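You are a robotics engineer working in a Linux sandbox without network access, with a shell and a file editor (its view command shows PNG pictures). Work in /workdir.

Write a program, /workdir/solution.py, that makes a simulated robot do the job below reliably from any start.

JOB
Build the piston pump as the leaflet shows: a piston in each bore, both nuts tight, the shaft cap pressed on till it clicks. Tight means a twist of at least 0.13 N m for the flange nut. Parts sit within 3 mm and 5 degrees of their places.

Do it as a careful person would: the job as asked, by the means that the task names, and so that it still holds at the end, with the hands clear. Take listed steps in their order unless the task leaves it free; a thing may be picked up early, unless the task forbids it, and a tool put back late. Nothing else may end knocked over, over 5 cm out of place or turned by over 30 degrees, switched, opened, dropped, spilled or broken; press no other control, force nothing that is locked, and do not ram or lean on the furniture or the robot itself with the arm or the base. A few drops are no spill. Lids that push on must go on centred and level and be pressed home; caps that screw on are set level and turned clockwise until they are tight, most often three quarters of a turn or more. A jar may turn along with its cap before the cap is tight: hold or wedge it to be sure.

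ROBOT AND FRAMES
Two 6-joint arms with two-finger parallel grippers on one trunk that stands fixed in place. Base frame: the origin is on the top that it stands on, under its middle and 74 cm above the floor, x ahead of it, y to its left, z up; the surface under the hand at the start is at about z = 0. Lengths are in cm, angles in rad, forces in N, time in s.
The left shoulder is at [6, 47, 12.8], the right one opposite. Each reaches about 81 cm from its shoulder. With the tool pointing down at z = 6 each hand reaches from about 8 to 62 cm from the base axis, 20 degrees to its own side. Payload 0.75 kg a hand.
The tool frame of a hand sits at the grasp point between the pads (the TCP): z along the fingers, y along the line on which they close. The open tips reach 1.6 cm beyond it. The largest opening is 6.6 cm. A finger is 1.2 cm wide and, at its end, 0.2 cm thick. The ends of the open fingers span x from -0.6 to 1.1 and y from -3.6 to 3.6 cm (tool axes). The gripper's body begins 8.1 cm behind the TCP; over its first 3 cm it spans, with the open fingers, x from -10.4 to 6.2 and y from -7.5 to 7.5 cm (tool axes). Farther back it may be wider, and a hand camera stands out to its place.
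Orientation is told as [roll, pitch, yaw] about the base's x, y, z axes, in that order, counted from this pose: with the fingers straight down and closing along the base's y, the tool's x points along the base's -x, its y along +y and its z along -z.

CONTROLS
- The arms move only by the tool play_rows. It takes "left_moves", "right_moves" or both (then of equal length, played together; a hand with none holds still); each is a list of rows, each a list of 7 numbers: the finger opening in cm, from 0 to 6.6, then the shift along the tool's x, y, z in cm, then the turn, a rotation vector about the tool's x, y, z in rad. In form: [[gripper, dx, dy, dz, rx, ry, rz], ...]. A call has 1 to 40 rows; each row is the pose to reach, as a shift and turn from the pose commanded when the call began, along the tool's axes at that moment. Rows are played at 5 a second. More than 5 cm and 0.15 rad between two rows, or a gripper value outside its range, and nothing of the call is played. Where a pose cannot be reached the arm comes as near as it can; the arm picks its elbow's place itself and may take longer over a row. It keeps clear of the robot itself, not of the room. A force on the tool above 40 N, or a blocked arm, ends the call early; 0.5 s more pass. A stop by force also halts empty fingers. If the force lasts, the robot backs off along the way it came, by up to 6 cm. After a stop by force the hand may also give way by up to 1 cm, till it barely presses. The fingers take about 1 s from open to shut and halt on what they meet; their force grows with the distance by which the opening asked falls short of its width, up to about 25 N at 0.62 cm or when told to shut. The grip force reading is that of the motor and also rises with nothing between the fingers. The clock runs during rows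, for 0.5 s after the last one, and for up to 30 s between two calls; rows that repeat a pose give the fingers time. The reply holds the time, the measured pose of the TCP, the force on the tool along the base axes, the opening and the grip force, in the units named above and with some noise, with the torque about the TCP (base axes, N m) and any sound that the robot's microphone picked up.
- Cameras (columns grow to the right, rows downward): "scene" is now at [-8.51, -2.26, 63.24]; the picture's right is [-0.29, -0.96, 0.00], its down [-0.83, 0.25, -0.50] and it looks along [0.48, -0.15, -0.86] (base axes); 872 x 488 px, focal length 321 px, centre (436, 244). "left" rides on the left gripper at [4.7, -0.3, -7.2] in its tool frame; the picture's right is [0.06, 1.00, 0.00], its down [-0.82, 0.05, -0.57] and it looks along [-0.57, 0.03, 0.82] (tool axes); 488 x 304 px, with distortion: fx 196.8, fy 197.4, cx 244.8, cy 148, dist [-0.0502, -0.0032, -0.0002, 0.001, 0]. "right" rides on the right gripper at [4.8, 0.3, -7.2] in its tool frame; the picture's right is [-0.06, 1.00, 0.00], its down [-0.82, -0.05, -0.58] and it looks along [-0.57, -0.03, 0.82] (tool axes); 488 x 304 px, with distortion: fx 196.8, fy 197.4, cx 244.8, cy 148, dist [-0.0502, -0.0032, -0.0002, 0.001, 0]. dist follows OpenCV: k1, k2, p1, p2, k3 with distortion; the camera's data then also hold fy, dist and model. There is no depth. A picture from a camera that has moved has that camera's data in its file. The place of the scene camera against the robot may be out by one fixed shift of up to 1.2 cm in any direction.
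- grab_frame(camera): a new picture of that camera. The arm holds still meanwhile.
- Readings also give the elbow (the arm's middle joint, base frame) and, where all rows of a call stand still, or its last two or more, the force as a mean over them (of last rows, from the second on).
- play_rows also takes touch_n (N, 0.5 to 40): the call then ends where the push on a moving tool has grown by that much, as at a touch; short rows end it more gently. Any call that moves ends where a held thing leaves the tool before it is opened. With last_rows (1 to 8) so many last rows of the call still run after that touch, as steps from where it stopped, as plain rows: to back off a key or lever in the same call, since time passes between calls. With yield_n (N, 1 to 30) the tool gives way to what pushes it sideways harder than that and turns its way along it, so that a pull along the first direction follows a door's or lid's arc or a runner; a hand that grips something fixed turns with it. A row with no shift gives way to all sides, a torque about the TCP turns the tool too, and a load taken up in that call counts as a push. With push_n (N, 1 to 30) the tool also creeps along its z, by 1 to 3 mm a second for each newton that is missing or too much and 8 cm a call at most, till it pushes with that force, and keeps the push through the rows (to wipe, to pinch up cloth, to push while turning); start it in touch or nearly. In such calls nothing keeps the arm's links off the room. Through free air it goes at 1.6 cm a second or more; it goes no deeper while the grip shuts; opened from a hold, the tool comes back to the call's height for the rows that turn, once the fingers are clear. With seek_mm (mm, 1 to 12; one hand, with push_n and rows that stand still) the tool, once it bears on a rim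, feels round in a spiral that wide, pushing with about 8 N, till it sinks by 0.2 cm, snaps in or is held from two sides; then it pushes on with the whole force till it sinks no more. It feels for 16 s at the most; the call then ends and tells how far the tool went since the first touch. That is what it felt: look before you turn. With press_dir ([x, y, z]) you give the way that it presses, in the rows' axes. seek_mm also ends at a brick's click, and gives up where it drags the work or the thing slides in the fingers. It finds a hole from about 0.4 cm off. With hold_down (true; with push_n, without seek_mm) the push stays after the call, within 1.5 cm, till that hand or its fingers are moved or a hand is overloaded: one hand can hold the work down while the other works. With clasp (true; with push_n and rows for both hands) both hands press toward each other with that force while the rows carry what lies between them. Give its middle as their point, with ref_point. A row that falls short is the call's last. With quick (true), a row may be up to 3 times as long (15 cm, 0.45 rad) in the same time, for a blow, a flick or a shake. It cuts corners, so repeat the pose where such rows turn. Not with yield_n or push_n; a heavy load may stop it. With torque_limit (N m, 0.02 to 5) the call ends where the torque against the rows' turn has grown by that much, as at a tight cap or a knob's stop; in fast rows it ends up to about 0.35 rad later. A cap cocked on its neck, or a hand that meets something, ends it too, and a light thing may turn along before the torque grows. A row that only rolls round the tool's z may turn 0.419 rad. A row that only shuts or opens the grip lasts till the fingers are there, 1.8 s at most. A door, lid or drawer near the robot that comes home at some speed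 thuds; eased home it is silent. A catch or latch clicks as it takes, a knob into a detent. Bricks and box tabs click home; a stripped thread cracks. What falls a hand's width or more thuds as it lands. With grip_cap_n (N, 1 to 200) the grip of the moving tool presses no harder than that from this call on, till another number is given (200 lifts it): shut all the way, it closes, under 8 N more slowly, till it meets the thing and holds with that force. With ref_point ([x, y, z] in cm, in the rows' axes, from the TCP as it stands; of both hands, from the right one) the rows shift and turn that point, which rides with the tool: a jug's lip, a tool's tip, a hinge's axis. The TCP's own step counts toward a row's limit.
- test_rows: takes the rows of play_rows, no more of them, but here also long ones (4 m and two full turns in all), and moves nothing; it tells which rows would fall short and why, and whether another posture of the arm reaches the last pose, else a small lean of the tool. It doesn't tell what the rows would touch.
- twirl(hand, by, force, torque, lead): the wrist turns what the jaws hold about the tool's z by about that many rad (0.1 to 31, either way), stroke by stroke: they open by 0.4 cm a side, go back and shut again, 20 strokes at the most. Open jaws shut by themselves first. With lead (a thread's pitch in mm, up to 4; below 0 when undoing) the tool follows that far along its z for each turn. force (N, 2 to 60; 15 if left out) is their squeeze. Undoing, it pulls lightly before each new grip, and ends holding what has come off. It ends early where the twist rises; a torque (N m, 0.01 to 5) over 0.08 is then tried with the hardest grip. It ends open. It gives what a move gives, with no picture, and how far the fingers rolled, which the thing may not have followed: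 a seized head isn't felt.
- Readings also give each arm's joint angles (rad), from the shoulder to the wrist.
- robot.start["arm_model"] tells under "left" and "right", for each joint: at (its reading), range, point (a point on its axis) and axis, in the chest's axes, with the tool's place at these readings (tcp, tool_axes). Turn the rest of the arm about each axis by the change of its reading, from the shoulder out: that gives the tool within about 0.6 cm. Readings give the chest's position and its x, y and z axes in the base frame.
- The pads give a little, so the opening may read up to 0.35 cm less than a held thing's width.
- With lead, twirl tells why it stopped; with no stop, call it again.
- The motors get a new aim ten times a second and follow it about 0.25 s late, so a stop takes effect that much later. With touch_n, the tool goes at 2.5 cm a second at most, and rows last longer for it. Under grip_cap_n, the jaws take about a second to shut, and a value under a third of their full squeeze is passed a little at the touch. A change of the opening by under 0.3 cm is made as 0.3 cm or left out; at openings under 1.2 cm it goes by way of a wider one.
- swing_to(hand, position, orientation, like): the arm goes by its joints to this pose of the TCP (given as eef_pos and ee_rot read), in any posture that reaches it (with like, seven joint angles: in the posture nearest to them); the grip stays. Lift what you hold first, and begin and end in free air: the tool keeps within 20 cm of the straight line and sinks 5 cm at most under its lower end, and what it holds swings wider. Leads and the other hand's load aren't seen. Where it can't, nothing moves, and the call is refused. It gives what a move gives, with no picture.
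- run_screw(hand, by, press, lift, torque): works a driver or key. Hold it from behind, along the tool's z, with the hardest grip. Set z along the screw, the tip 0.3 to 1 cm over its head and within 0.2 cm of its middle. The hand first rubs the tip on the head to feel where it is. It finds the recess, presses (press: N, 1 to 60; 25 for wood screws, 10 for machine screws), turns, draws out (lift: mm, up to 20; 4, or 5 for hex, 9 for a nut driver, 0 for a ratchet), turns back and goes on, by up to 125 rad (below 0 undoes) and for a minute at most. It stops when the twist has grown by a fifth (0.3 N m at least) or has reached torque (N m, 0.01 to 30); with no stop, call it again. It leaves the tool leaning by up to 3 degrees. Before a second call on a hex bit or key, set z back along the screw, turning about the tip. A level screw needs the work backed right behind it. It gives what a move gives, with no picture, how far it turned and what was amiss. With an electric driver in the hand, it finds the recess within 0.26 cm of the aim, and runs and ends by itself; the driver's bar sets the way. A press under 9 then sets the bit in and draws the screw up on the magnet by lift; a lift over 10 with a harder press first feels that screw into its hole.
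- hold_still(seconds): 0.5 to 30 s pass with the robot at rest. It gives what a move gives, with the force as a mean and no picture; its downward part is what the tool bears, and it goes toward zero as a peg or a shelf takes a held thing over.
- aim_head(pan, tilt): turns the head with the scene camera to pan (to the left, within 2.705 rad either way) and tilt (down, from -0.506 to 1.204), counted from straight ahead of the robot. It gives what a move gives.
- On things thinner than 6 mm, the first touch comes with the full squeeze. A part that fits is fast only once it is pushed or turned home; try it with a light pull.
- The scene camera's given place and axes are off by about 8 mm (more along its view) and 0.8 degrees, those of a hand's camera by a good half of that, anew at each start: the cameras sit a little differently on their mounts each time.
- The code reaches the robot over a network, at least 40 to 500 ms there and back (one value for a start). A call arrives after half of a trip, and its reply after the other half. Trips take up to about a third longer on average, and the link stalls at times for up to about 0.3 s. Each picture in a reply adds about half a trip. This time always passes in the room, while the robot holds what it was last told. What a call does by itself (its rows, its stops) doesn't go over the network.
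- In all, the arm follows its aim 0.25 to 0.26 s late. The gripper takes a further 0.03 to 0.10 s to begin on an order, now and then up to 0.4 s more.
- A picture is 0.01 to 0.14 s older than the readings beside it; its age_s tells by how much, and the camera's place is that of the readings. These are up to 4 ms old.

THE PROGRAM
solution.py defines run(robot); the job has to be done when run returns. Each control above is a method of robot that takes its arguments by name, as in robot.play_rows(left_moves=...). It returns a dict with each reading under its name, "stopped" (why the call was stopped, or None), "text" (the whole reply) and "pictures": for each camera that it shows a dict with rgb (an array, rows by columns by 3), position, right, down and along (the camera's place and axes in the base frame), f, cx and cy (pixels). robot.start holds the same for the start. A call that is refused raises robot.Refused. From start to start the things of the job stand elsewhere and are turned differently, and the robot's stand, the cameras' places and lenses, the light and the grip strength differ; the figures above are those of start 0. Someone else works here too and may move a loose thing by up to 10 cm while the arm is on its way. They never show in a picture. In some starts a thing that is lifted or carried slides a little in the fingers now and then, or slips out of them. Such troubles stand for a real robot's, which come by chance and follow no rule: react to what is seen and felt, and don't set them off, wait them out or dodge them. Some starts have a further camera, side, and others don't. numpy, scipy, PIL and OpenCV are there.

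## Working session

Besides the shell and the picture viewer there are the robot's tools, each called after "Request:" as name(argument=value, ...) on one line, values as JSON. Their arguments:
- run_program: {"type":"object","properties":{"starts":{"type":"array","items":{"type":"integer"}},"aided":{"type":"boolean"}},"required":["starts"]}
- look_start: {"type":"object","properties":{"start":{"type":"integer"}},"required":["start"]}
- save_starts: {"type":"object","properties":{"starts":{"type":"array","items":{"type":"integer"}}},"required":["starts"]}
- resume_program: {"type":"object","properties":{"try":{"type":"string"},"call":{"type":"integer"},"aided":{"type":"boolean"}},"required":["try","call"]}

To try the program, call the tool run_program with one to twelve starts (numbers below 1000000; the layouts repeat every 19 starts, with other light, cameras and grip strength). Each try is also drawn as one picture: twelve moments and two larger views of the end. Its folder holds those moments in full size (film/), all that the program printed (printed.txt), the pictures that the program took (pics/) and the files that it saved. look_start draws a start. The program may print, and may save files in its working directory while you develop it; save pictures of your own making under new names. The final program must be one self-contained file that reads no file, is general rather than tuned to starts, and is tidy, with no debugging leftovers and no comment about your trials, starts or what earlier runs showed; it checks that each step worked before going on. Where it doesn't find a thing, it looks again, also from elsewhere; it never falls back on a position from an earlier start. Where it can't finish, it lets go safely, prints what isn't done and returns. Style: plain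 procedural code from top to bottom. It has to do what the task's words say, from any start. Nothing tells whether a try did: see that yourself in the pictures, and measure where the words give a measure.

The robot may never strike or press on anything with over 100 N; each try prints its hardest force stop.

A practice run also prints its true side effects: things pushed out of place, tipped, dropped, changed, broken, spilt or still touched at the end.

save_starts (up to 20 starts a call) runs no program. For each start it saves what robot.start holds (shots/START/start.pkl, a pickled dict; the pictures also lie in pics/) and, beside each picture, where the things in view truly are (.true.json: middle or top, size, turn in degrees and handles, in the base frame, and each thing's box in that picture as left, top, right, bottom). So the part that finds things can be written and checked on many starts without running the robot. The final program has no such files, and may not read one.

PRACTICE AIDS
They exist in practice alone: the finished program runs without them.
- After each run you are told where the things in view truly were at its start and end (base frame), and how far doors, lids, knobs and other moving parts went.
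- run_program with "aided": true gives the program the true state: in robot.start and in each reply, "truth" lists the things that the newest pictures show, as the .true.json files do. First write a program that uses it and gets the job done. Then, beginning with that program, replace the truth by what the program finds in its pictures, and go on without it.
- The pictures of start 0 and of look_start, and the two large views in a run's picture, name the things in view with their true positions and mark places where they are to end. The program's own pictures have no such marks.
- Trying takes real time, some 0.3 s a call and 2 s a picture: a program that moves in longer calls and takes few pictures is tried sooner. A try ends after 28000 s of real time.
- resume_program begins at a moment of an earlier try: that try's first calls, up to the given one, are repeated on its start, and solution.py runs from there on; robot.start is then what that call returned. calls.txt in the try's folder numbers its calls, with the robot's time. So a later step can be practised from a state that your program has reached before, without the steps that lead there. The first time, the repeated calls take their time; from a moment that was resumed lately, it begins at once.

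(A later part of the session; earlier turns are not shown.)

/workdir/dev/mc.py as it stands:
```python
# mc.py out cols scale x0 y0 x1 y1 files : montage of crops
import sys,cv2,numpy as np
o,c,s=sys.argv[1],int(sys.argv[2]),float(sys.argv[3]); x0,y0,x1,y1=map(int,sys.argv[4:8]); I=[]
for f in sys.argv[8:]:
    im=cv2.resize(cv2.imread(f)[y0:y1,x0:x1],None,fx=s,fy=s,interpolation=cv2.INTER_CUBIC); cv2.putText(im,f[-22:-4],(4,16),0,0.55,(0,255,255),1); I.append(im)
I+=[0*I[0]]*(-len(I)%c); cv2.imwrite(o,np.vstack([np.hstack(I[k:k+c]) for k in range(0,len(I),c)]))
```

```bash
cd /workdir/dev; cat src/c_vision.py src/d_find.py
```

```text
# ---------------------------------------------------------------- fitting edge models to pictures

BORDER = np.array([26, 16])
RANDOM = np.random.default_rng(0)


def shape_of(name):
    if kind_of(name) in SHAPES:
        return SHAPES[kind_of(name)]
    return fingers(ARMS[BODIES[name]['parent']]['width']) if name.endswith('fingers') else []


def solids_of(names, origin):
    """The faces of these bodies' solids, in the frame whose pose is given."""
    found = [np.zeros((0, FACES, 4))]
    for name in names:
        faces = np.array(pieces_of(shape_of(name), 'solid')).reshape(-1, FACES, 4)
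        pose = inv(origin) @ pose_of(name)
        normals = faces[..., :3] @ pose[:3, :3].T
        found.append(np.dstack([normals, faces[..., 3] + normals @ pose[:3, 3]]))
    return np.concatenate(found)


def hidden(points, eye, solids, skip, grow):
    """Which points the solids hide from the eye. Each line of sight starts a little way off its point."""
    sight = eye - points
    start = points + skip * sight / norm(sight, axis=1, keepdims=True)
    normals = solids[..., :3].reshape(-1, 3).T.astype(np.float32)
    outside = start.astype(np.float32) @ normals - (solids[..., 3].ravel() + grow).astype(np.float32)
    rate = sight.astype(np.float32) @ normals
    crossing = (-outside / np.where(np.abs(rate) < 1e-6, 1e-6, rate)).reshape(len(points), -1, FACES)
    entering = (rate <= -1e-6).reshape(crossing.shape)
    return (np.where(entering, crossing, 0).max(2, initial=0) < np.where(entering, 1, crossing).min(2, initial=1)).any(1)


def edges_of(name, eye):
    """A body's edges as points with tangents, its outlines as seen from the eye included (all in its own frame)."""
    shape = shape_of(name)
    edges = pieces_of(shape, 'edge')
    for x, y, radius, bottom, top in pieces_of(shape, 'wall'):
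        facing = np.arctan2(eye[1] - y, eye[0] - x)
        spread = np.arccos(min(1, radius / np.hypot(eye[0] - x, eye[1] - y)))
        for angle in (facing + spread, facing - spread) if spread > 0.3 and top - bottom > 0.8 else ():
            foot = np.add((x, y), polar(radius, angle))
            edges += pieces_of(line((*foot, bottom), (*foot, top), 0.4), 'edge')
    return np.vstack(edges)


def children(name):
    return [other for other, body in BODIES.items() if body['parent'] == name]


def project(view, points):
    return points[..., :2] / np.maximum(points[..., 2:], 1.0) * view['focal'] + view['centre']


def sample(image, pixels, how=cv2.INTER_LINEAR):
    return cv2.remap(image, pixels.astype(np.float32), None, how, borderMode=cv2.BORDER_CONSTANT)


def visible_edges(view, name):
    """The edges of a body, and for a rack those of its parts, that the picture should show; and their share of all."""
    origin = pose_of(name)
    camera = inv(origin) @ pose_of(view['camera'])
    group = [name] + (children(name) if name in RACKS else [])
    edges = []
    for member in group:
        pose = inv(origin) @ pose_of(member)
        own = edges_of(member, (inv(pose) @ camera)[:3, 3])
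        edges.append(np.c_[moved(pose, own[:, :3]), own[:, 3:] @ pose[:3, :3].T])
    edges = np.vstack(edges)
    if not name.endswith('fingers'):
        edges = edges[~hidden(edges[:, :3], camera[:3, 3], solids_of(group, origin), 0.08, -0.01)]
    total = len(edges)
    points = moved(inv(camera), edges[:, :3])
    edges = edges[(points[:, 2] > 2) & (sample(view['valid'], project(view, points)[None])[0] > 0.99)]
    others = solids_of([other for other in BODIES if other not in group], origin)
    if len(edges):
        edges = edges[~hidden(edges[:, :3], camera[:3, 3], others, 0.35, 0.1)]
    return edges, len(edges) / max(total, 1)


def linearised(view, edges, pose):
    """The edges' pixels and unit normals, and how the pixels move with the body's pose."""
    points = moved(pose, edges[:, :3])
    scale = view['focal'][:, None] / points[:, 2, None, None]
    by_point = scale * np.concatenate([np.tile(np.eye(2), (len(points), 1, 1)), -points[:, :2, None] / points[:, 2:, None]], 2)
    by_shift = by_point @ pose[:3, :3]
    along = (by_shift @ edges[:, 3:, None])[..., 0]
    normals = np.c_[-along[:, 1], along[:, 0]] / (norm(along, axis=1, keepdims=True) + 1e-9)
    return project(view, points), normals, np.concatenate([by_shift, np.cross(edges[:, None, :3], by_shift)], 2)


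def doubled(normals):
    return np.stack([normals[..., 0] ** 2 - normals[..., 1] ** 2, 2 * normals[..., 0] * normals[..., 1]], -1)


def edge_field(view, blur):
    if blur not in view['fields']:
        view['fields'][blur] = cv2.GaussianBlur(view['fields'][0], (0, 0), blur)
    return view['fields'][blur]


def likely_poses(view, edges, pose, cov):
    """Samples poses from the prior and narrows them down to those whose edges fall on edges of the picture."""
    edges = edges[::1 + len(edges) // 220]
    _, normals, motion = linearised(view, edges, pose)
    stiffness = np.einsum('nki,nkj->ij', motion, motion) / len(edges)
    reach = np.sqrt(np.trace(stiffness @ cov))
    if reach < 0.8:
        return [pose]
    prior, weights = inv(cov), doubled(normals)
    trials = RANDOM.standard_normal((int(np.clip(reach * 150, 300, 2000)), 6)) @ np.linalg.cholesky(cov).T * 1.3
    blurs = [blur for blur in (4, 2.5, 1.5, 0.8) if blur < max(0.9, reach / 2.5)] + [0.8]
    for blur in blurs:
        points = edges[:, :3] + trials[:, None, :3] + np.cross(trials[:, None, 3:], edges[:, :3])
        scores = (sample(edge_field(view, blur), project(view, moved(pose, points))) * weights).mean((1, 2))
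        scores -= 0.0008 * np.einsum('ki,ij,kj->k', trials, prior, trials)
        best = []
        for trial in trials[np.argsort(-scores)[:200]]:
            gaps = np.array(best).reshape(-1, 6) - trial
            if len(best) < 16 and np.all(np.einsum('ki,ij,kj->k', gaps, stiffness, gaps) > (0.6 + blur / 2) ** 2):
                best.append(trial)
        step = np.linalg.cholesky(inv(3 * prior + 4 * stiffness / blur ** 2))
        trials = np.vstack([best, np.repeat(best, 30, 0) + RANDOM.standard_normal((len(best) * 30, 6)) @ step.T])
    return [pose] + [pose @ frame(trial[:3], trial[3:]) for trial in best[:4]]


def nearest_edges(view, pixels, normals, window):
    """How far along its normal each point finds an edge of the picture, and how clear that edge is."""
    steps = np.arange(-window - 1, window + 1.01, 0.5)
    strip = sample(view['image'], pixels[:, None] + normals[:, None] * steps[:, None], cv2.INTER_CUBIC)
    slope, steps = norm(strip[:, 2:] - strip[:, :-2], axis=2), steps[2:-2]
    before, middle, after = slope[:, :-2], slope[:, 1:-1], slope[:, 2:]
    merit = (middle >= before) * (middle > after) * np.sqrt(middle) * np.exp(-0.75 * (steps / window) ** 2)
    pick = np.arange(len(pixels)), merit.argmax(1)
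    bend = np.minimum(before[pick] - 2 * middle[pick] + after[pick], -1e-6)
    offsets = steps[pick[1]] + np.clip(0.25 * (before[pick] - after[pick]) / bend, -0.25, 0.25)
    agreement = (sample(view['fields'][0], (pixels + normals * offsets[:, None])[None])[0] * doubled(normals)).sum(1)
    return offsets, (merit[pick] > 0) * np.clip(1.6 * agreement - 0.1, 0, 1)


def refined(view, edges, pose, prior_pose, cov):
    """Pulls a pose onto the picture's edges. Gives its merit, the share of edges found, the pose and its covariance."""
    prior = inv(cov)
    worth = min(1, 50 / len(edges)) / 0.3 ** 2
    for window in (3, 2.5, 2, 2, 1.5):
        pixels, normals, motion = linearised(view, edges, pose)
        offsets, clarity = nearest_edges(view, pixels, normals, window)
        slopes = np.einsum('nk,nki->ni', normals, motion)
        away, step = twist(inv(prior_pose) @ pose), np.zeros(6)
        for _ in range(3):
            weights = worth * clarity / (1 + ((offsets - slopes @ step) / (0.35 * window)) ** 2)
            known = prior + slopes.T @ (slopes * weights[:, None])
            step = np.linalg.solve(known, slopes.T @ (weights * offsets) - prior @ away)
        pose = pose @ frame(step[:3], step[3:])
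    support = np.mean(clarity * np.exp(-((offsets - slopes @ step) / 0.9) ** 2))
    return support - 0.002 * (away + step) @ prior @ (away + step), support, pose, inv(known)


def best_fit(view, name, search=None):
    """Fits one body. The search for it spans the filter's doubt, or at most the given one."""
    edges, share = visible_edges(view, name)
    if len(edges) < 12:
        return {'merit': 0.0, 'support': 0.0, 'share': 0.0}
    pose, _, cov = relative(name, view['camera'])
    span = cov if search is None else inv(inv(cov) + np.diag(np.array(search) ** -2.0))
    fits = [refined(view, edges, guess, pose, cov) for guess in likely_poses(view, edges, pose, span)]
    return dict(zip(('merit', 'support', 'pose', 'cov'), max(fits, key=lambda found: found[0])), share=share)


def fit(view, name, least=0.35, search=None):
    """Fits one body and, if enough of its edges are there, takes the result into the filter."""
    found = best_fit(view, name, search)
    if found['merit'] >= least:
        take_in(name, view['camera'], found['pose'], found['cov'])
    return found['merit'] >= least


def view_of(hand, picture):
    """Undistorts a hand camera's picture and works out its edge directions."""
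    axes = Rotation.from_matrix(np.transpose([picture['right'], picture['down'], picture['along']])).as_rotvec()
    ARMS[hand]['q'] = joints_for(hand, frame(picture['position'] - ARMS[hand]['camera shift'], axes) @ inv(MOUNTS[hand]))
    lens = np.array([[picture['f'], 0, picture['cx']], [0, picture.get('fy', picture['f']), picture['cy']], [0, 0, 1]])
    pinhole = lens.copy()
    pinhole[:2, 2] += BORDER
    rgb = np.asarray(picture['rgb'], np.float32)
    size = tuple((rgb.shape[1::-1] + 2 * BORDER).tolist())
    source = cv2.initUndistortRectifyMap(lens, np.array(picture.get('dist', np.zeros(5))), None, pinhole, size, cv2.CV_32FC2)[0]
    valid = cv2.erode(sample(np.ones(rgb.shape[:2], np.float32), source), np.ones((7, 7)))
    image = cv2.GaussianBlur(cv2.remap(rgb, source, None, cv2.INTER_CUBIC, borderMode=cv2.BORDER_REPLICATE), (0, 0), 0.55)
    evened = 255 * (np.maximum(cv2.GaussianBlur(image, (0, 0), 0.5) + 12, 0) / 255) ** 0.7
    across, down = cv2.Sobel(evened, -1, 1, 0) / 8, cv2.Sobel(evened, -1, 0, 1) / 8
    field = np.dstack([(across ** 2 - down ** 2).sum(2), (2 * across * down).sum(2)])
    field *= (valid / ((across ** 2 + down ** 2).sum(2) + 6.0 ** 2))[..., None]
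    return {'hand': hand, 'camera': hand + ' camera', 'q': ARMS[hand]['q'], 'image': image, 'valid': valid,
            'fields': {0: field}, 'focal': np.diag(pinhole)[:2], 'centre': pinhole[:2, 2]}


def look(hand):
    return view_of(hand, STATE['robot'].grab_frame(camera=hand)['pictures'][hand])


# ---------------------------------------------------------------- finding things

ON_TABLE = (5, 5, 0.02, 0.001, 0.001, 0.3)
IN_RACK = (0.05, 0.05, 0.02, 0.005, 0.005, 0.05)
PAINTED = {'base': ('blue', 22, 12), 'plate rack': ('green', 25, 8), 'piston rack': ('green', 17, 8.4), 'shaft rack': ('green', 16, 9)}
HUES = {'green': (80, 185), 'blue': (195, 240)}
SYMMETRY = {'barrel': 7, 'retainer': 7, 'housing': 2, 'valve plate': 2, 'nut': 6}
LANDMARKS = (*PAINTED, 'barrel', 'housing')


def camera_of(view):
    return true_tool(view['hand'], view['q']) @ BODIES[view['camera']]['pose']


def on_plane(view, pixels, height):
    camera = pose_of(view['camera'])
    rays = np.c_[(pixels - view['centre']) / view['focal'], np.ones(len(pixels))] @ camera[:3, :3].T
    return camera[:3, 3] + rays * (height - camera[2, 3]) / np.minimum(rays[:, 2:], -0.01)


def in_work_area(points):
    return np.min([norm(points[..., :2] - arm['shoulder'][:2], axis=-1) for arm in ARMS.values()], 0) < 76


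def patches(view, colour):
    """Patches of a paint as rectangles on the table: middle, direction, length and width."""
    hue, saturation, value = cv2.split(cv2.cvtColor(np.maximum(view['image'], 0), cv2.COLOR_RGB2HSV))
    mask = (hue > HUES[colour][0]) & (hue < HUES[colour][1]) & (saturation > 0.2) & (value > 35) & (view['valid'] > 0)
    mask = cv2.morphologyEx(mask.astype(np.uint8), cv2.MORPH_CLOSE, np.ones((3, 3)))
    found = []
    for contour in cv2.findContours(mask, cv2.RETR_EXTERNAL, cv2.CHAIN_APPROX_NONE)[0]:
        points = on_plane(view, contour[:, 0], 1.2)
        if cv2.contourArea(contour) > 150 and in_work_area(points).all():
            middle, sides, angle = cv2.minAreaRect(points[:, :2].astype(np.float32))
            if 4 < min(sides) < 18 and 8 < max(sides) < 31:
                found.append((np.array(middle), np.radians(angle + 90 * (sides[1] > sides[0])), max(sides), min(sides)))
    return found


def drop_body(name):
    for child in children(name):
        drop_body(child)
    STATE['spare'].append(BODIES.pop(name)['slot'])


def enter(name, pose):
    """Enters a thing that stands on the table, a rack together with its parts."""
    place_body(name, None, pose, ON_TABLE)
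    for part, position in RACKS.get(name, {}).items():
        place_body(part, name, frame(position), IN_RACK)


def choose(view, guesses, least):
    """Tries (name, pose) guesses on a picture and keeps the one that fits best, if it is good enough."""
    results = []
    for name, pose in guesses:
        enter(name, pose)
        results.append((best_fit(view, name, (0.6, 0.6, 0.6, 0.03, 0.03, 0.05)), name, pose))
        drop_body(name)
    results = [result for result in results if result[0]['merit'] >= least and result[0]['share'] > 0.6]
    if not results:
        return False
    found, name, pose = max(results, key=lambda result: result[0]['merit'])
    enter(name, pose)
    take_in(name, view['camera'], found['pose'], found['cov'])
    return True


def seen_at(view, points, spots):
    """A body's points in the camera's frame, for each (x, y, z, yaw) spot in the room at which it may stand."""
    flat = np.exp(1j * spots[:, 3:]) * (points[:, 0] + 1j * points[:, 1])
    return moved(inv(camera_of(view)), np.dstack([flat.real, flat.imag, points[:, 2] + 0 * flat.real]) + spots[:, None, :3])


def agreement(view, edges, spots, blur):
    """How well the picture bears out these edges at each spot."""
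    points = seen_at(view, edges[:, :3], spots)
    pixels = project(view, points)
    along = project(view, seen_at(view, edges[:, :3] + 0.1 * edges[:, 3:], spots)) - pixels
    weights = -doubled(along / (norm(along, axis=2, keepdims=True) + 1e-9))
    return ((sample(edge_field(view, blur), pixels) * weights).sum(2) * (points[..., 2] > 2)).mean(1)


def round_guesses(view, name, height=0.0):
    """Where on the table a round part may stand, judged by the circles on top of it."""
    rows, columns = np.mgrid[8:view['image'].shape[0] - 8:1.5, 8:view['image'].shape[1] - 8:1.5]
    edges = np.vstack(pieces_of(shape_of_kind(name), 'edge'))
    top = edges[:, 2].max()
    circles = edges[(edges[:, 2] > 0.75 * top) & (np.abs((edges[:, :2] * edges[:, 3:5]).sum(1)) < 1e-6)]
    points = on_plane(view, np.c_[columns.ravel(), rows.ravel()], height + top)
    points = points[in_work_area(points) & (norm(points - pose_of(view['camera'])[:3, 3], axis=1) < 70)]
    spots = np.c_[points[:, :2], np.full(len(points), height), np.zeros(len(points))]
    circles = circles[::1 + len(circles) // 60]
    scores = np.concatenate([[]] + [agreement(view, circles, spots[k:k + 8000], 0.8) for k in range(0, len(spots), 8000)])
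    guesses = []
    while len(guesses) < 4 and scores.max(initial=0) > 0.2:
        spot = spots[scores.argmax()]
        scores[norm(spots - spot, axis=1) < 1.5] = 0
        turned = spot + np.outer(np.arange(0, TURN / SYMMETRY.get(kind_of(name), 99), 0.06), (0, 0, 0, 1))
        guesses.append((name, upright(*turned[agreement(view, edges[edges[:, 2] > 0], turned, 0.8).argmax()])))
    return guesses


def shape_of_kind(name):
    return SHAPES[kind_of(name)]


def near_known(point, names, distance):
    return any(norm(pose_of(name)[:2, 3] - point[:2]) < distance for name in names if name in BODIES)


def survey(view):
    """Fits the things that are known and looks for the others. Gives the places that deserve a closer look."""
    for name in sorted(set(LANDMARKS) & set(BODIES), key=lambda known: (known not in PAINTED, -visible_edges(view, known)[1], known)):
        if visible_edges(view, name)[1] > 0.4:
            fit(view, name, 0.42)
    leads = []
    for colour in HUES:
        for middle, direction, length, width in patches(view, colour):
            names = [name for name, paint in PAINTED.items() if paint[0] == colour]
            if not near_known(middle, names, 8):
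                guesses = [(name, upright(*middle, 0, direction + flip)) for name in names for flip in (0, np.pi)
                           if name not in BODIES and -1.5 < length - PAINTED[name][1] < 3 and -1.2 < width - PAINTED[name][2] < 4]
                if not choose(view, guesses, 0.5):
                    leads.append((colour, middle, length * width))
    for name in ('barrel', 'housing'):
        if name not in BODIES:
            choose(view, round_guesses(view, name), 0.5)
    return leads


def print_map(view):
    """Positive where the picture shows printed paper, negative on bare floor and on colours."""
    _, saturation, value = cv2.split(cv2.cvtColor(np.maximum(view['image'], 0), cv2.COLOR_RGB2HSV))
    busy = cv2.blur((norm(view['fields'][0], axis=2) > 0.55).astype(np.float32), (13, 13))
    grey = np.clip((0.32 - cv2.GaussianBlur(saturation, (0, 0), 1.5)) / 0.06, 0, 1)
    rating = grey * np.clip(busy * 5 - 0.2, -0.2, 1) - (1 - grey)
    return cv2.GaussianBlur((rating * (value > 50) * view['valid']).astype(np.float32), (0, 0), 3)


def find_leaflet(views):
    """Finds the leaflet's stand, so that the arms can keep clear of it. It stands behind the pump's base."""
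    base = pose_of('base')
    spots = np.mgrid[-45:46:2.5, 10:61:2.5, 0:1, -0.8:0.81:0.1].reshape(4, -1).T
    spots = np.c_[moved(base, spots[:, :3]), spots[:, 3] + yaw_of(base)]
    face = np.array([(x, 15.3 * up, 26.4 * up) for x in np.linspace(-19, 19, 6) for up in (0.08, 0.36, 0.64, 0.92)])
    edges = np.vstack(pieces_of(SHAPES['leaflet'], 'edge'))
    maps = [print_map(view) for view in views]
    for blur, keep, scatter in ((0, 100, 2.0), (4, 60, 1.2), (2.5, 20, 0.6), (1.5, 10, 0.3), (0.8, 1, 0)):
        scores = 0
        for view, printed in zip(views, maps):
            points = seen_at(view, face, spots)
            scores += (sample(printed, project(view, points)) * (points[..., 2] > 2)).mean(1)
            scores += 1.5 * agreement(view, edges, spots, blur) if blur else 0
        spots = np.repeat(spots[np.argsort(-scores)[:keep]], 2000 // keep, 0)
        spots += RANDOM.standard_normal(spots.shape) * (1, 1, 0, 0.04) * scatter
    if scores.max() > 0.4:
        place_body('leaflet', 'base', inv(base) @ upright(*spots[0]), np.full(6, 1e-4))
    return scores.max() > 0.4


def face_base(views):
    """The base's outline is the same either way round. Its yellow ports tell its front."""
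    ports = np.array([(x, y, 2.4) for x in (-2.1, 2.1) for y in (-4.9, -4.5, -4.1)])
    front = 0
    for view in views:
        for side in (1, -1):
            points = moved(inv(camera_of(view)) @ pose_of('base'), ports * (1, side, 1))
            red, green, blue = sample(view['image'], project(view, points)[None])[0].T
            front += side * np.sum(np.maximum(2 * green - red - blue - 25, 0) * (red > green) * (points[:, 2] > 2))
    if front < 0:
        slot, signs = BODIES['base']['slot'], np.array([-1, -1, 1, -1, -1, 1])
        BODIES['base']['pose'] = BODIES['base']['pose'] @ upright(yaw=np.pi)
        STATE['cov'][slot, :] *= signs[:, None]
        STATE['cov'][:, slot] *= signs
```

```bash
cd /workdir/dev; cat src/e_plan.py src/f_search.py src/g_work.py harness.py; cat p3.py; cat mk.sh res.py
```

```text
# ---------------------------------------------------------------- planning grips and ways

TIP = np.array([0.37, 0, 1.63])
SPINS = 42
TILTS = (0, 0.15, 0.3, 0.45, 0.6)
# For each kind of part: its width between the pads, the fingertips' height on it, the opening to come with, its height.
GRIPS = {'valve plate': (5.76, 0.1, 6.6, 0.6), 'barrel': (5.76, 2.2, 6.6, 5.0), 'collar': (2.98, 0.25, 4.0, 1.4),
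         'retainer': (5.76, -0.2, 6.6, 0.4), 'piston': (1.58, 3.6, 2.6, 4.7), 'shaft': (1.58, 8.6, 2.8, 10.8),
         'thrust plate': (5.76, -0.1, 6.6, 0.6), 'bearing': (3.48, 0.25, 4.5, 1.1), 'housing': (4.78, 8.2, 6.2, 9.8),
         'nut': (1.68, 0.45, 2.8, 1.4), 'cap': (2.18, 0.7, 3.2, 1.9)}


def grid(xs, ys, zs):
    return np.stack(np.meshgrid(xs, ys, zs), -1).reshape(-1, 3)


def hull_points(opening):
    """Points all over the gripper, in the tool's frame."""
    points = [grid(np.linspace(-2.5, 3, 3), np.linspace(-7.5, 7.5, 13), (-8.1, -11)),
              grid((-10.4, -8, -5.5), (-2.5, 0, 2.5), (-8.3, -11, -14)), grid((6.2, 4), (-1.5, 1.5), (-7.5, -10)),
              grid((-3, 3), (-3, 3), (-14, -17, -20, -23))]
    for back in (0, 0.5, 1, 1.7, 2.5, 3.3, 4.2, 5.2, 6.2, 7.4, 8.6):
        across = np.linspace(max(-0.122 - 0.366 * back, -2.5), 0.875 + 0.197 * back, 3 + int(back / 2))
        for side in (1, -1):
            points.append(grid(across, side * (opening / 2 + np.array([0.1 * back, 0.21 + 0.44 * back])), (TIP[2] - back,)))
    return np.vstack(points)


def obstacles(without=()):
    """The solids of all things that stand in the room, with the table and the robot's own column and feet."""
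    names = [name for name in BODIES if name not in without and BODIES[name]['parent'] not in HANDS]
    fixed = solid([(0, 0, 1, 0)]) + rod(5.5, 0, 3) + rod(3.5, 0, 70, -1)
    for arm in ARMS.values():
        fixed += rod(10.5, 0, 5, *arm['shoulder'][:2])
    return np.concatenate([pieces_of(fixed, 'solid'), solids_of(names, np.eye(4))])


def clearance(points, solids):
    middle = points.mean(0)
    near = (solids[..., :3] @ middle - solids[..., 3]).max(1) < norm(points - middle, axis=1).max() + 4
    solids = solids[near].astype(np.float32)
    gaps = points.astype(np.float32) @ solids[..., :3].reshape(-1, 3).T - solids[..., 3].ravel()
    return gaps.reshape(len(points), -1, FACES).max(2).min(initial=4)


def arm_clearance(hand, q):
    """How far the forearm stays from the leaflet, the only thing that is tall enough to be in its way."""
    if 'leaflet' not in BODIES:
        return 4
    points = links(hand, q)[1]
    return clearance(np.linspace(points[2], points[3], 8), solids_of(['leaflet'], np.eye(4)) + (0, 0, 0, 3))


def grip_on(name, spin, tilt):
    """The tool's pose in the frame of the part that it grips."""
    return tool_pose((0, 0, GRIPS[kind_of(name)][1]), spin, tilt) @ frame(-TIP)


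def awkwardness(hand, tool, rise, points, solids):
    """The cost of working at a pose and straight above it: infinite if it is out of reach or something is in the way."""
    postures = [motor_angles(hand, raised(tool, height)) for height in (0, rise)]
    if not all(in_range(q, 0.06) for q in postures):
        return np.inf
    gap = min(clearance(moved(raised(tool, height), points), solids) for height in (0, rise / 2, rise))
    cramped = clearance(moved(tool, points[points[:, 2] < -2]), solids)
    if gap < -0.05 or min(arm_clearance(hand, q) for q in postures) < 0.5:
        return np.inf
    return (4 * max(0, 0.5 - gap) + 2 * max(0, 1.5 - cramped) + 3 * max(0, 1.0 - postures[1][2])
            + 0.15 * postures[0][5] ** 2 + 0.3 * abs(postures[0][3]))


def plan_move(name, source, goal, rise, hands=HANDS):
    """The best hand and grip to take a part from one pose to another. Gives the cost, hand, grip and the turned goal."""
    kind = kind_of(name)
    width, height, opening, top = GRIPS[kind]
    solids, points = obstacles([name]), hull_points(opening)
    spins = np.arange(SPINS) * TURN / SPINS
    turns = np.subtract.outer(np.arange(SPINS), np.arange(SPINS)) % (SPINS // SYMMETRY.get(kind, SPINS))
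    best = np.inf, None, None, None
    for tilt in TILTS[:1] if kind == 'nut' else TILTS:
        for hand in hands if best[0] > 2 * tilt else ():
            grips = [grip_on(name, spin, tilt) for spin in spins]
            taking = [awkwardness(hand, source @ grip, top - height + 2.5, points, solids)
                      if kind != 'nut' or k % 7 == 0 else np.inf for k, grip in enumerate(grips)]
            if min(taking) < best[0]:
                putting = [awkwardness(hand, raised(goal, RELEASE.get(kind, 0)) @ grip, rise, points, solids) for grip in grips]
                costs = np.where(turns == 0, np.add.outer(taking, putting), np.inf) + 2 * tilt
                take, put = np.unravel_index(costs.argmin(), costs.shape)
                if costs[take, put] < best[0]:
                    best = costs[take, put], hand, grips[take], goal @ upright(yaw=spins[put] - spins[take])
    return best


RELEASE = {'piston': 1.3}


def within_reach(hand, tool):
    """Joint angles for a pose; where it is too far or too high, with the fingers tilted away from the shoulder."""
    across = np.array([*polar(1, bearing_from(hand, tool[:3, 3]) - TURN / 4), 0])
    for tilt in np.arange(0, 1.2, 0.05):
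        q = motor_angles(hand, frame(tool[:3, 3], across * tilt) @ frame(-tool[:3, 3]) @ tool)
        if in_range(q, 0.08):
            break
    return np.clip(q, LOWEST + 0.08, HIGHEST - 0.08)


def through(postures):
    legs = [np.linspace(a, b, 2 + int(np.abs(b - a).max() / 0.04))[1:] for a, b in zip(postures, postures[1:])]
    return np.vstack([postures[0], *legs])


def travel(hand, tool):
    """Goes to a pose in free air by the lowest way that is clear of everything."""
    arm = ARMS[hand]
    points, solids = hull_points(max(arm['opening'], arm['width'])), obstacles()
    if arm['held']:
        points = np.vstack([points, moved(BODIES[arm['held']]['pose'], edges_of(arm['held'], np.array([99, 0, 0]))[::3, :3])])
    ends = pose_of(hand), tool
    ways = []
    for pull, height in [(0, 0)] + [(pull, height) for height in (12, 16, 20, 25, 31, 38, 45) for pull in (0, 0.35)]:
        vias = []
        for end in ends:
            inward = (arm['shoulder'] - end[:3, 3]) * (1, 1, 0) * pull * (range_from(hand, end[:3, 3]) > 34)
            high = raised(end, max(0, height - end[2, 3]))
            vias.append([within_reach(hand, high), within_reach(hand, frame(inward) @ high)])
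        path = through([arm['q'], *vias[0], *vias[1][::-1], within_reach(hand, tool)])
        tools = [true_tool(hand, q) for q in path]
        away = [min(norm(pose[:3, 3] - end[:3, 3]) for end in ends) for pose in tools]
        spare = min(min(clearance(moved(pose, points), solids), arm_clearance(hand, q)) - min(2.0, 0.3 * distance)
                    for pose, q, distance in zip(tools, path, away))
        ways.append((spare, path))
        if spare > 0:
            break
    return follow(hand, timed(hand, max(ways, key=lambda way: way[0])[1], 3.0))


def park(hand):
    travel(hand, tool_pose(ARMS[hand]['shoulder'] * (1, 1, 0) + (26, 0, 36), 0))


# ---------------------------------------------------------------- fine moves
# Small moves stick and jerk. A dive from above, with every joint sliding, misses its aim by the same amount each time;
# so the miss is learned in free air and trimmed away.

BACKLASH = np.array([0.012, 0.015, 0.01, 0.02, 0.01, 0.02])
DIVE = np.array([1, 1, 0.7, 0.4, 0.2, 0.1, 0.03, 0])


def miss(hand, goal, point):
    """How far a point that rides with the tool is from where the goal would have it."""
    return moved(goal, point) - moved(pose_of(hand), point)


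def plan_dive(hand, place, goal, point, height=2.2):
    """Settles the joints' way down onto a pose; the tool pitches a little about the point if that keeps them all going."""
    arm, pivot = ARMS[hand], moved(goal, point)
    across = np.array([*polar(1, bearing_from(hand, pivot) + TURN / 4), 0])
    end = motor_angles(hand, goal)
    rises = [motor_angles(hand, raised(frame(pivot, across * pitch) @ frame(-pivot) @ goal, height)) - end for pitch in (0, -0.02, 0.02)]
    arm['rise'] = max(rises, key=lambda rise: min(1, *np.abs(rise[[1, 2, 4]]) / (0.018, 0.03, 0.03)))
    ways = tuple(arm['rise'][[1, 2, 4]] > 0)
    arm['trim'] = arm['trims'].setdefault((place, ways), {'angles': np.zeros(6), 'dives': 0})
    arm['trim']['dives'] = min(arm['trim']['dives'], 2)


def dive(hand, goal, learn=True):
    arm, end = ARMS[hand], motor_angles(hand, goal)
    top, trim = end + arm['rise'], arm['trim']
    beyond = top + np.where(arm['rise'] > 0.002, BACKLASH, -BACKLASH)
    rising = timed(hand, straight(hand, pose_of(hand), true_tool(hand, top)), 1.3)
    reply = follow(hand, [*rising, beyond, *(end + np.outer(DIVE, arm['rise']))], trim['angles'])
    arm['aim'] = end
    if learn and not reply['stopped']:
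        trim['dives'] += 1
        trim['angles'] = trim['angles'] + (end - arm['q']) / min(trim['dives'], 4)


def go_on(hand, goal, speed=0.6):
    """Carries a dive on along a straight line."""
    arm = ARMS[hand]
    path = timed(hand, straight(hand, true_tool(hand, arm['aim']), goal), speed)
    arm['aim'] = path[-1]
    return follow(hand, path, arm['trim']['angles'], onward=True)
# ---------------------------------------------------------------- the first look round

# Places to look from: distance from the shoulder, angle toward the middle, and tilt of the fingers.
LOOKOUTS = ((24, 15, 0), (24, 55, 0), (24, 90, 0), (40, 62, 0.25), (42, 38, 0.25), (42, 14, 0.25))
HIGH = 36


def lookout(hand, distance, degrees, tilt):
    shoulder = ARMS[hand]['shoulder']
    heading = -np.sign(shoulder[1]) * np.radians(degrees)
    return tool_pose((*shoulder[:2] + polar(distance, heading), HIGH), heading, tilt)


def look_round():
    """Finds the base, the racks, the loose parts and the leaflet."""
    views, leads = [], []
    for hand in HANDS:
        fit(view_of(hand, STATE['robot'].start['pictures'][hand]), hand + ' fingers')
        start = pose_of(hand)
        rising = [within_reach(hand, raised(start, height)) for height in np.linspace(0, max(1, HIGH - start[2, 3]), 6)[1:]]
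        follow(hand, timed(hand, through([ARMS[hand]['q'], *rising, motor_angles(hand, lookout(hand, 26, 0, 0))]), 3.0))
        swing(hand, lookout(hand, 26, 0, 0))
    for hand in HANDS:
        for place in LOOKOUTS:
            follow(hand, timed(hand, through([ARMS[hand]['q'], motor_angles(hand, lookout(hand, *place))]), 3.0))
            views.append(look(hand))
            leads += survey(views[-1])
        follow(hand, timed(hand, through([ARMS[hand]['q'], motor_angles(hand, lookout(hand, 26, 0, 0))]), 3.0))
    face_base(views)
    find_leaflet(views)
# ---------------------------------------------------------------- taking and putting

IN_GRIP = np.array([0.05, 0.03, 0.06, 0.012, 0.01, 0.015])
IN_PLACE = np.array([0.05, 0.05, 0.03, 0.008, 0.008, 0.03])


def levelled(pose):
    return upright(*pose[:3, 3], yaw_of(pose))


def refit(view, names):
    return {name: fit(view, name) for name in names if name in BODIES}


def assembled():
    return [name for name in BODIES if BODIES[name]['parent'] in ('base', 'barrel') and name != 'leaflet']


def take(name, hand, grip):
    arm = ARMS[hand]
    width, height, arm['opening'], top = GRIPS[kind_of(name)]
    rack, clear = BODIES[name]['parent'], top - height
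    travel(hand, raised(levelled(pose_of(name)) @ grip, clear + 3.2))
    refit(look(hand), [rack, name])
    plan_dive(hand, rack or name, levelled(pose_of(name)) @ grip, TIP, max(2.2, clear + 1))
    dive(hand, raised(levelled(pose_of(name)) @ grip, clear + 0.9))
    refit(look(hand), [hand + ' fingers', rack, name])
    goal = levelled(pose_of(name)) @ grip
    for _ in range(3):
        dive(hand, goal)
        if norm(miss(hand, goal, TIP)) < 0.13:
            break
    set_grip(hand, 0)
    held = inv(pose_of(hand)) @ pose_of(name)
    held = frame((0, -moved(held, np.array([0, 0, height]))[1], 0)) @ held
    place_body(name, hand, held, np.zeros(6))
    loosen(name, IN_GRIP, inv(held) @ frame(TIP))
    arm['held'] = name
    slide(hand, raised(pose_of(hand), 4.0), 1.0)
    refit(look(hand), [name])


def aim(name, carrier, seat, height):
    """The tool's pose that holds a part this high over its seat, in line with what guides it there."""
    pose = raised(levelled(pose_of(carrier)) @ seat, height)
    if kind_of(name) in ('thrust plate', 'bearing', 'cap'):
        shaft = pose_of('shaft')
        pose[:2, 3] = (shaft[:3, 3] + shaft[:3, 2] * min(10.8, pose[2, 3] - shaft[2, 3]))[:2]
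    if kind_of(name) == 'piston' and height > 3.7:
        holes = moved(pose_of('retainer'), np.array([(*polar(BORE_CIRCLE, k * TURN / 7), 0.4) for k in range(7)]))
        pose[:2, 3] = holes[norm(holes - pose[:3, 3], axis=1).argmin(), :2]
        pose[:2, 3] += 0.008 * (pose_of('retainer') - pose)[:2, 3]
    return pose @ inv(BODIES[name]['pose'])


def height_over(name, carrier, seat):
    return (inv(seat) @ relative(name, carrier)[0])[2, 3]


def check_hold(name):
    hand = BODIES[name]['parent']
    loosen(name, IN_GRIP / 4, inv(BODIES[name]['pose']) @ frame(TIP))
    refit(look(hand), [name, 'base'] + [other for other in ('retainer', 'barrel', 'shaft', 'housing') if other in assembled()])


def sink(name, carrier, seat, lowest, offset):
    """Lowers a held part in short steps until it is down or stops following. Gives its height over the seat."""
    hand = BODIES[name]['parent']
    wanted = height = height_over(name, carrier, seat)
    while wanted > lowest and height < wanted + 0.5:
        wanted = max(min(height, wanted) - 0.9, lowest - 0.25 * (lowest == 0))
        go_on(hand, frame(offset) @ aim(name, carrier, seat, wanted))
        height = height_over(name, carrier, seat)
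        print('   wanted %.2f at' % wanted, twist(inv(seat) @ relative(name, carrier)[0]), STATE['reply'][hand + '_force'])
    return height


def retainer_lies_flat(hand):
    """The retainer rocks on its collar under the lightest touch, so its tilt tells whether a piston has met its rim."""
    view = look(hand)
    loosen('retainer', (0.01, 0.01, 0.01, 0.01, 0.01, 0.005))
    found = best_fit(view, 'retainer')
    lean = lean_of(pose_of(view['camera']) @ found['pose'])
    print('   retainer merit %.2f lean %.3f' % (found['merit'], lean))
    return found['merit'] > 0.55 and lean < 0.035 and fit(view, 'retainer')


def enter_retainer(name, carrier, seat):
    hand = BODIES[name]['parent']
    for attempt in range(8):
        top = (pose_of('retainer') - pose_of(carrier) @ seat)[2, 3] + 0.4
        goal = aim(name, carrier, seat, top - 0.16)
        dive(hand, goal, learn=False)
        depth = top - height_over(name, carrier, seat)
        print('   depth %.2f' % depth, miss(hand, goal, BODIES[name]['pose'][:3, 3]))
        if retainer_lies_flat(hand) and depth > 0.08:
            return True
        dive(hand, aim(name, carrier, seat, top + 0.4))
        loosen('retainer', IN_PLACE)
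        check_hold(name)
    return False


def put(name, carrier, seat, entry):
    hand, kind = BODIES[name]['parent'], kind_of(name)
    arm, lowest, foot = ARMS[hand], RELEASE.get(kind, 0), BODIES[name]['pose'][:3, 3]
    travel(hand, aim(name, carrier, seat, entry + 3.0))
    check_hold(name)
    plan_dive(hand, kind, aim(name, carrier, seat, entry), foot)
    if not arm['trim']['dives']:
        dive(hand, aim(name, carrier, seat, entry + 1.1))
    for _ in range(2):
        dive(hand, aim(name, carrier, seat, entry + 0.4))
    check_hold(name)
    if kind == 'piston':
        if not enter_retainer(name, carrier, seat):
            return False
    else:
        dive(hand, aim(name, carrier, seat, entry - 0.3), learn=False)
    offset = (0, 0, 0)
    for attempt in range(6):
        height = sink(name, carrier, seat, lowest, offset)
        if height < lowest + 0.25 + 0.4 * (lowest > 0):
            break
        print('   STUCK')
        go_on(hand, aim(name, carrier, seat, height + 0.5))
        check_hold(name)
        offset = (*polar(0.07 * (attempt > 0), 2.4 * attempt), 0)
    else:
        return False
    if kind in ('nut', 'cap'):
        return True
    set_grip(hand, GRIPS[kind][2])
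    arm['held'] = None
    place_body(name, carrier, seat, IN_PLACE * ((0.5, 0.5, 1, 2.5, 2.5, 1) if kind == 'shaft' else 1))
    slide(hand, raised(pose_of(hand), max(3, entry + 1)), 1.0)
    for other in ('retainer', 'barrel', 'shaft'):
        if other in assembled():
            loosen(other, IN_PLACE * (0.5, 0.5, 0, 0.5, 0.5, 0.5))
    refit(look(hand), ['base', name] + [other for other in ('retainer', 'barrel', 'shaft') if other in assembled() and other != name])
    print('   rests at', twist(inv(seat) @ BODIES[name]['pose']))
    return True


def move(name, carrier, seat, entry):
    cost, hand, grip, goal = plan_move(name, levelled(pose_of(name)), levelled(pose_of(carrier)) @ seat, entry + 2.6)
    print('MOVE', name, hand, 'cost %.2f tilt %.2f' % (cost, np.arccos(-grip[2, 2])))
    other = HANDS[hand == 'left']
    if STATE.get('busy') == other:
        park(other)
    STATE['busy'] = hand
    take(name, hand, grip)
    ck(name + ' taken')
    done = put(name, carrier, inv(levelled(pose_of(carrier))) @ goal, entry)
    ck(name)
    return done
# ---- dev harness
import pickle as _pk, time as _time, traceback as _tb, types as _ty
np.set_printoptions(precision=3,suppress=True,linewidth=220)
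_LOG=[]; _OFFSET=[0]
def _N(): return len(_LOG)-1+_OFFSET[0]
def _wrap(robot):
    w=_ty.SimpleNamespace(start=robot.start,Refused=robot.Refused); _LOG.append(('start',{},robot.start))
    def mk(n):
        def f(**kw):
            try: r=getattr(robot,n)(**kw)
            except robot.Refused as e:
                _LOG.append((n,kw,str(e))); print('REFUSED',n,e); raise
            _LOG.append((n,kw,r)); STATE['reply']=r if 't' in r else STATE.get('reply')
            if r.get('stopped'): print('#',_N(),'STOPPED',r['stopped'])
            t=r.get('text','')
            for k in ('sound','Sound','heard','short','could not'):
                if k in t: print('#',_N(),'TEXT',[l for l in t.split('\n') if k in l]); break
            return r
        return f
    for n in('play_rows','test_rows','grab_frame','twirl','swing_to','hold_still','aim_head'): setattr(w,n,mk(n))
    return w
def _dump():
    return _pk.dumps((ARMS,BODIES,{k:v for k,v in STATE.items() if k not in('robot','views','reply')}))
_CK={}
def ck(tag):
    _CK[tag]=(_N(),_dump()); print('== checkpoint',tag,'call',_N(),'t',(STATE.get('reply') or {}).get('t'),'cpu %.0f'%_time.process_time())
def restore(robot,blob):
    a,b,s=_pk.loads(blob); ARMS.update(a); BODIES.update(b); STATE.update(s); STATE['robot']=robot; STATE['views']=[]
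    for a in ARMS.values(): a.setdefault('trims',{})
def run(robot):
    try: main(_wrap(robot))
    except Exception: _tb.print_exc(); print(_tb.format_exc()[-1500:])
    finally:
        _pk.dump(_LOG,open('log.pkl','wb')); _pk.dump(_CK,open('ck.pkl','wb'))
def _debug():
    g=globals()
    _bf=best_fit; _st=dive; _lk=look; _sg=set_grip; _tr=travel
    def bf(view,name,search=None):
        p0=relative(name,view['camera'])[0]; f=_bf(view,name,search)
        if _V and 'pose' in f: print('    fit %-12s %.2f/%.2f'%(name,f['merit'],f['share']),twist(inv(p0)@f['pose']))
        if _V and _VIEW and _VIEW[0] is view: _VIEW[2].append(name)
        return f
    def st(hand,goal,learn=True):
        _flush(); _st(hand,goal,learn); a=ARMS[hand]; pt=BODIES[a['held']]['pose'][:3,3] if a['held'] else TIP
        if _V: print('    dive',_N(),(about_z(bearing_from(hand,goal[:3,3])).T@miss(hand,goal,pt)*10).round(1),'rot',(twist(goal@inv(pose_of(hand)))[3:]*1e3).round(0),'n',a['trim']['dives'],'trim',(a['trim']['angles']*1e3).round(0),'rise',(a['rise']*1e3).round(0))
    def lk(hand):
        _flush(); v=_lk(hand); _VIEW[:]=[v,_N(),[]]
        if _V: print('  look',_N())
        return v
    def sg(hand,opening,**k):
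        _flush(); q=ARMS[hand]['q']; r=_sg(hand,opening,**k)
        if _V: print('  grip',_N(),opening,'-> width',r[hand+'_width'],'force',r[hand+'_grasp_force'],'dq',((ARMS[hand]['q']-q)*1000).round().astype(int),r[hand+'_force'])
        return r
    def tr(hand,tool):
        _flush(); r=_tr(hand,tool)
        if _V: print('  travel',_N(),'miss',miss(hand,tool,TIP),'lead',((ARMS[hand]['command']-ARMS[hand]['q'])*1000).round().astype(int),r[hand+'_force'])
        return r
    _sd=send
    def sd(*a,**k): _flush(); return _sd(*a,**k)
    g.update(best_fit=bf,dive=st,look=lk,set_grip=sg,travel=tr,send=sd)
_V=[]; _VIEW=[]
def _flush():
    if _V and _VIEW:
        view,n,names=_VIEW; _VIEW.clear(); S=2
        im=cv2.resize(np.clip(view['image'],0,255).astype(np.uint8),None,fx=S,fy=S,interpolation=cv2.INTER_CUBIC)[...,::-1].copy()
        col=((255,0,255),(0,255,255),(0,255,0),(0,0,255),(255,255,0))
        for k,nm in enumerate(dict.fromkeys(names)):
            if nm not in BODIES: continue
            e,_=visible_edges(view,nm)
            for u in project(view,moved(inv(pose_of(view['camera']))@pose_of(nm),e[:,:3])): cv2.circle(im,tuple(np.round(((u+.5)*S-.5)*16).astype(int).tolist()),12,col[k%5],-1,cv2.LINE_AA,4)
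        cv2.putText(im,str(n),(8,24),0,0.8,(0,0,255),2); cv2.imwrite('o%03d.jpg'%n,im,[1,93])
_debug()
def main(robot):
    restore(robot,BLOB); _V.append(1)
    for k in range(7):
        if not move(f'piston {k+1}','barrel',upright(*polar(2.1,k*TURN/7),0.95),4.35): return _flush()
    for a in (('shaft','barrel',upright(z=1.0),4.0),('thrust plate','barrel',upright(z=5.65),6.15),('bearing','barrel',upright(z=6.25),5.55),('housing','base',upright(z=4),12.4)):
        if not move(*a): break
    _flush()
#!/bin/bash
cd /workdir/dev; cat src/*.py harness.py "$@" > ../solution.py; python3 -m py_compile ../solution.py
# usage: res.py RUNDIR tag probe.py  -> builds solution.py with the checkpoint embedded
import sys,pickle,base64,zlib,subprocess,glob
d=glob.glob(f'/workdir/runs/{sys.argv[1]}*')[0]; C=pickle.load(open(d+'/ck.pkl','rb'))
if sys.argv[2] not in C: print({k:v[0] for k,v in C.items()}); sys.exit()
n,b=C[sys.argv[2]]
open('/tmp/blob.py','w').write(f"import base64,zlib\nBLOB=zlib.decompress(base64.b64decode({base64.b64encode(zlib.compress(b))!r}))\n_OFFSET[0]={n}\n")
subprocess.run(['/workdir/dev/mk.sh','/tmp/blob.py',sys.argv[3]]); print('try',d.split('/')[-1],'call',n)
```

```bash
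cd /workdir/dev; python3 mc.py /tmp/m.png 3 1.6 380 150 720 480 ../runs/020_start0/o176.jpg ../runs/020_start0/o180.jpg ../runs/020_start0/o182.jpg ../runs/020_start0/o186.jpg ../runs/020_start0/o190.jpg ../runs/020_start0/o205.jpg; ls ../runs/020_start0/pics | head -50
```

```text
199_left.json
199_left.png
201_left.json
201_left.png
203_left.json
203_left.png
208_left.json
208_left.png
210_left.json
210_left.png
215_left.json
215_left.png
217_left.json
217_left.png
221_left.json
221_left.png
226_left.json
226_left.png
230_left.json
230_left.png
233_left.json
233_left.png
237_left.json
237_left.png
242_left.json
242_left.png
```

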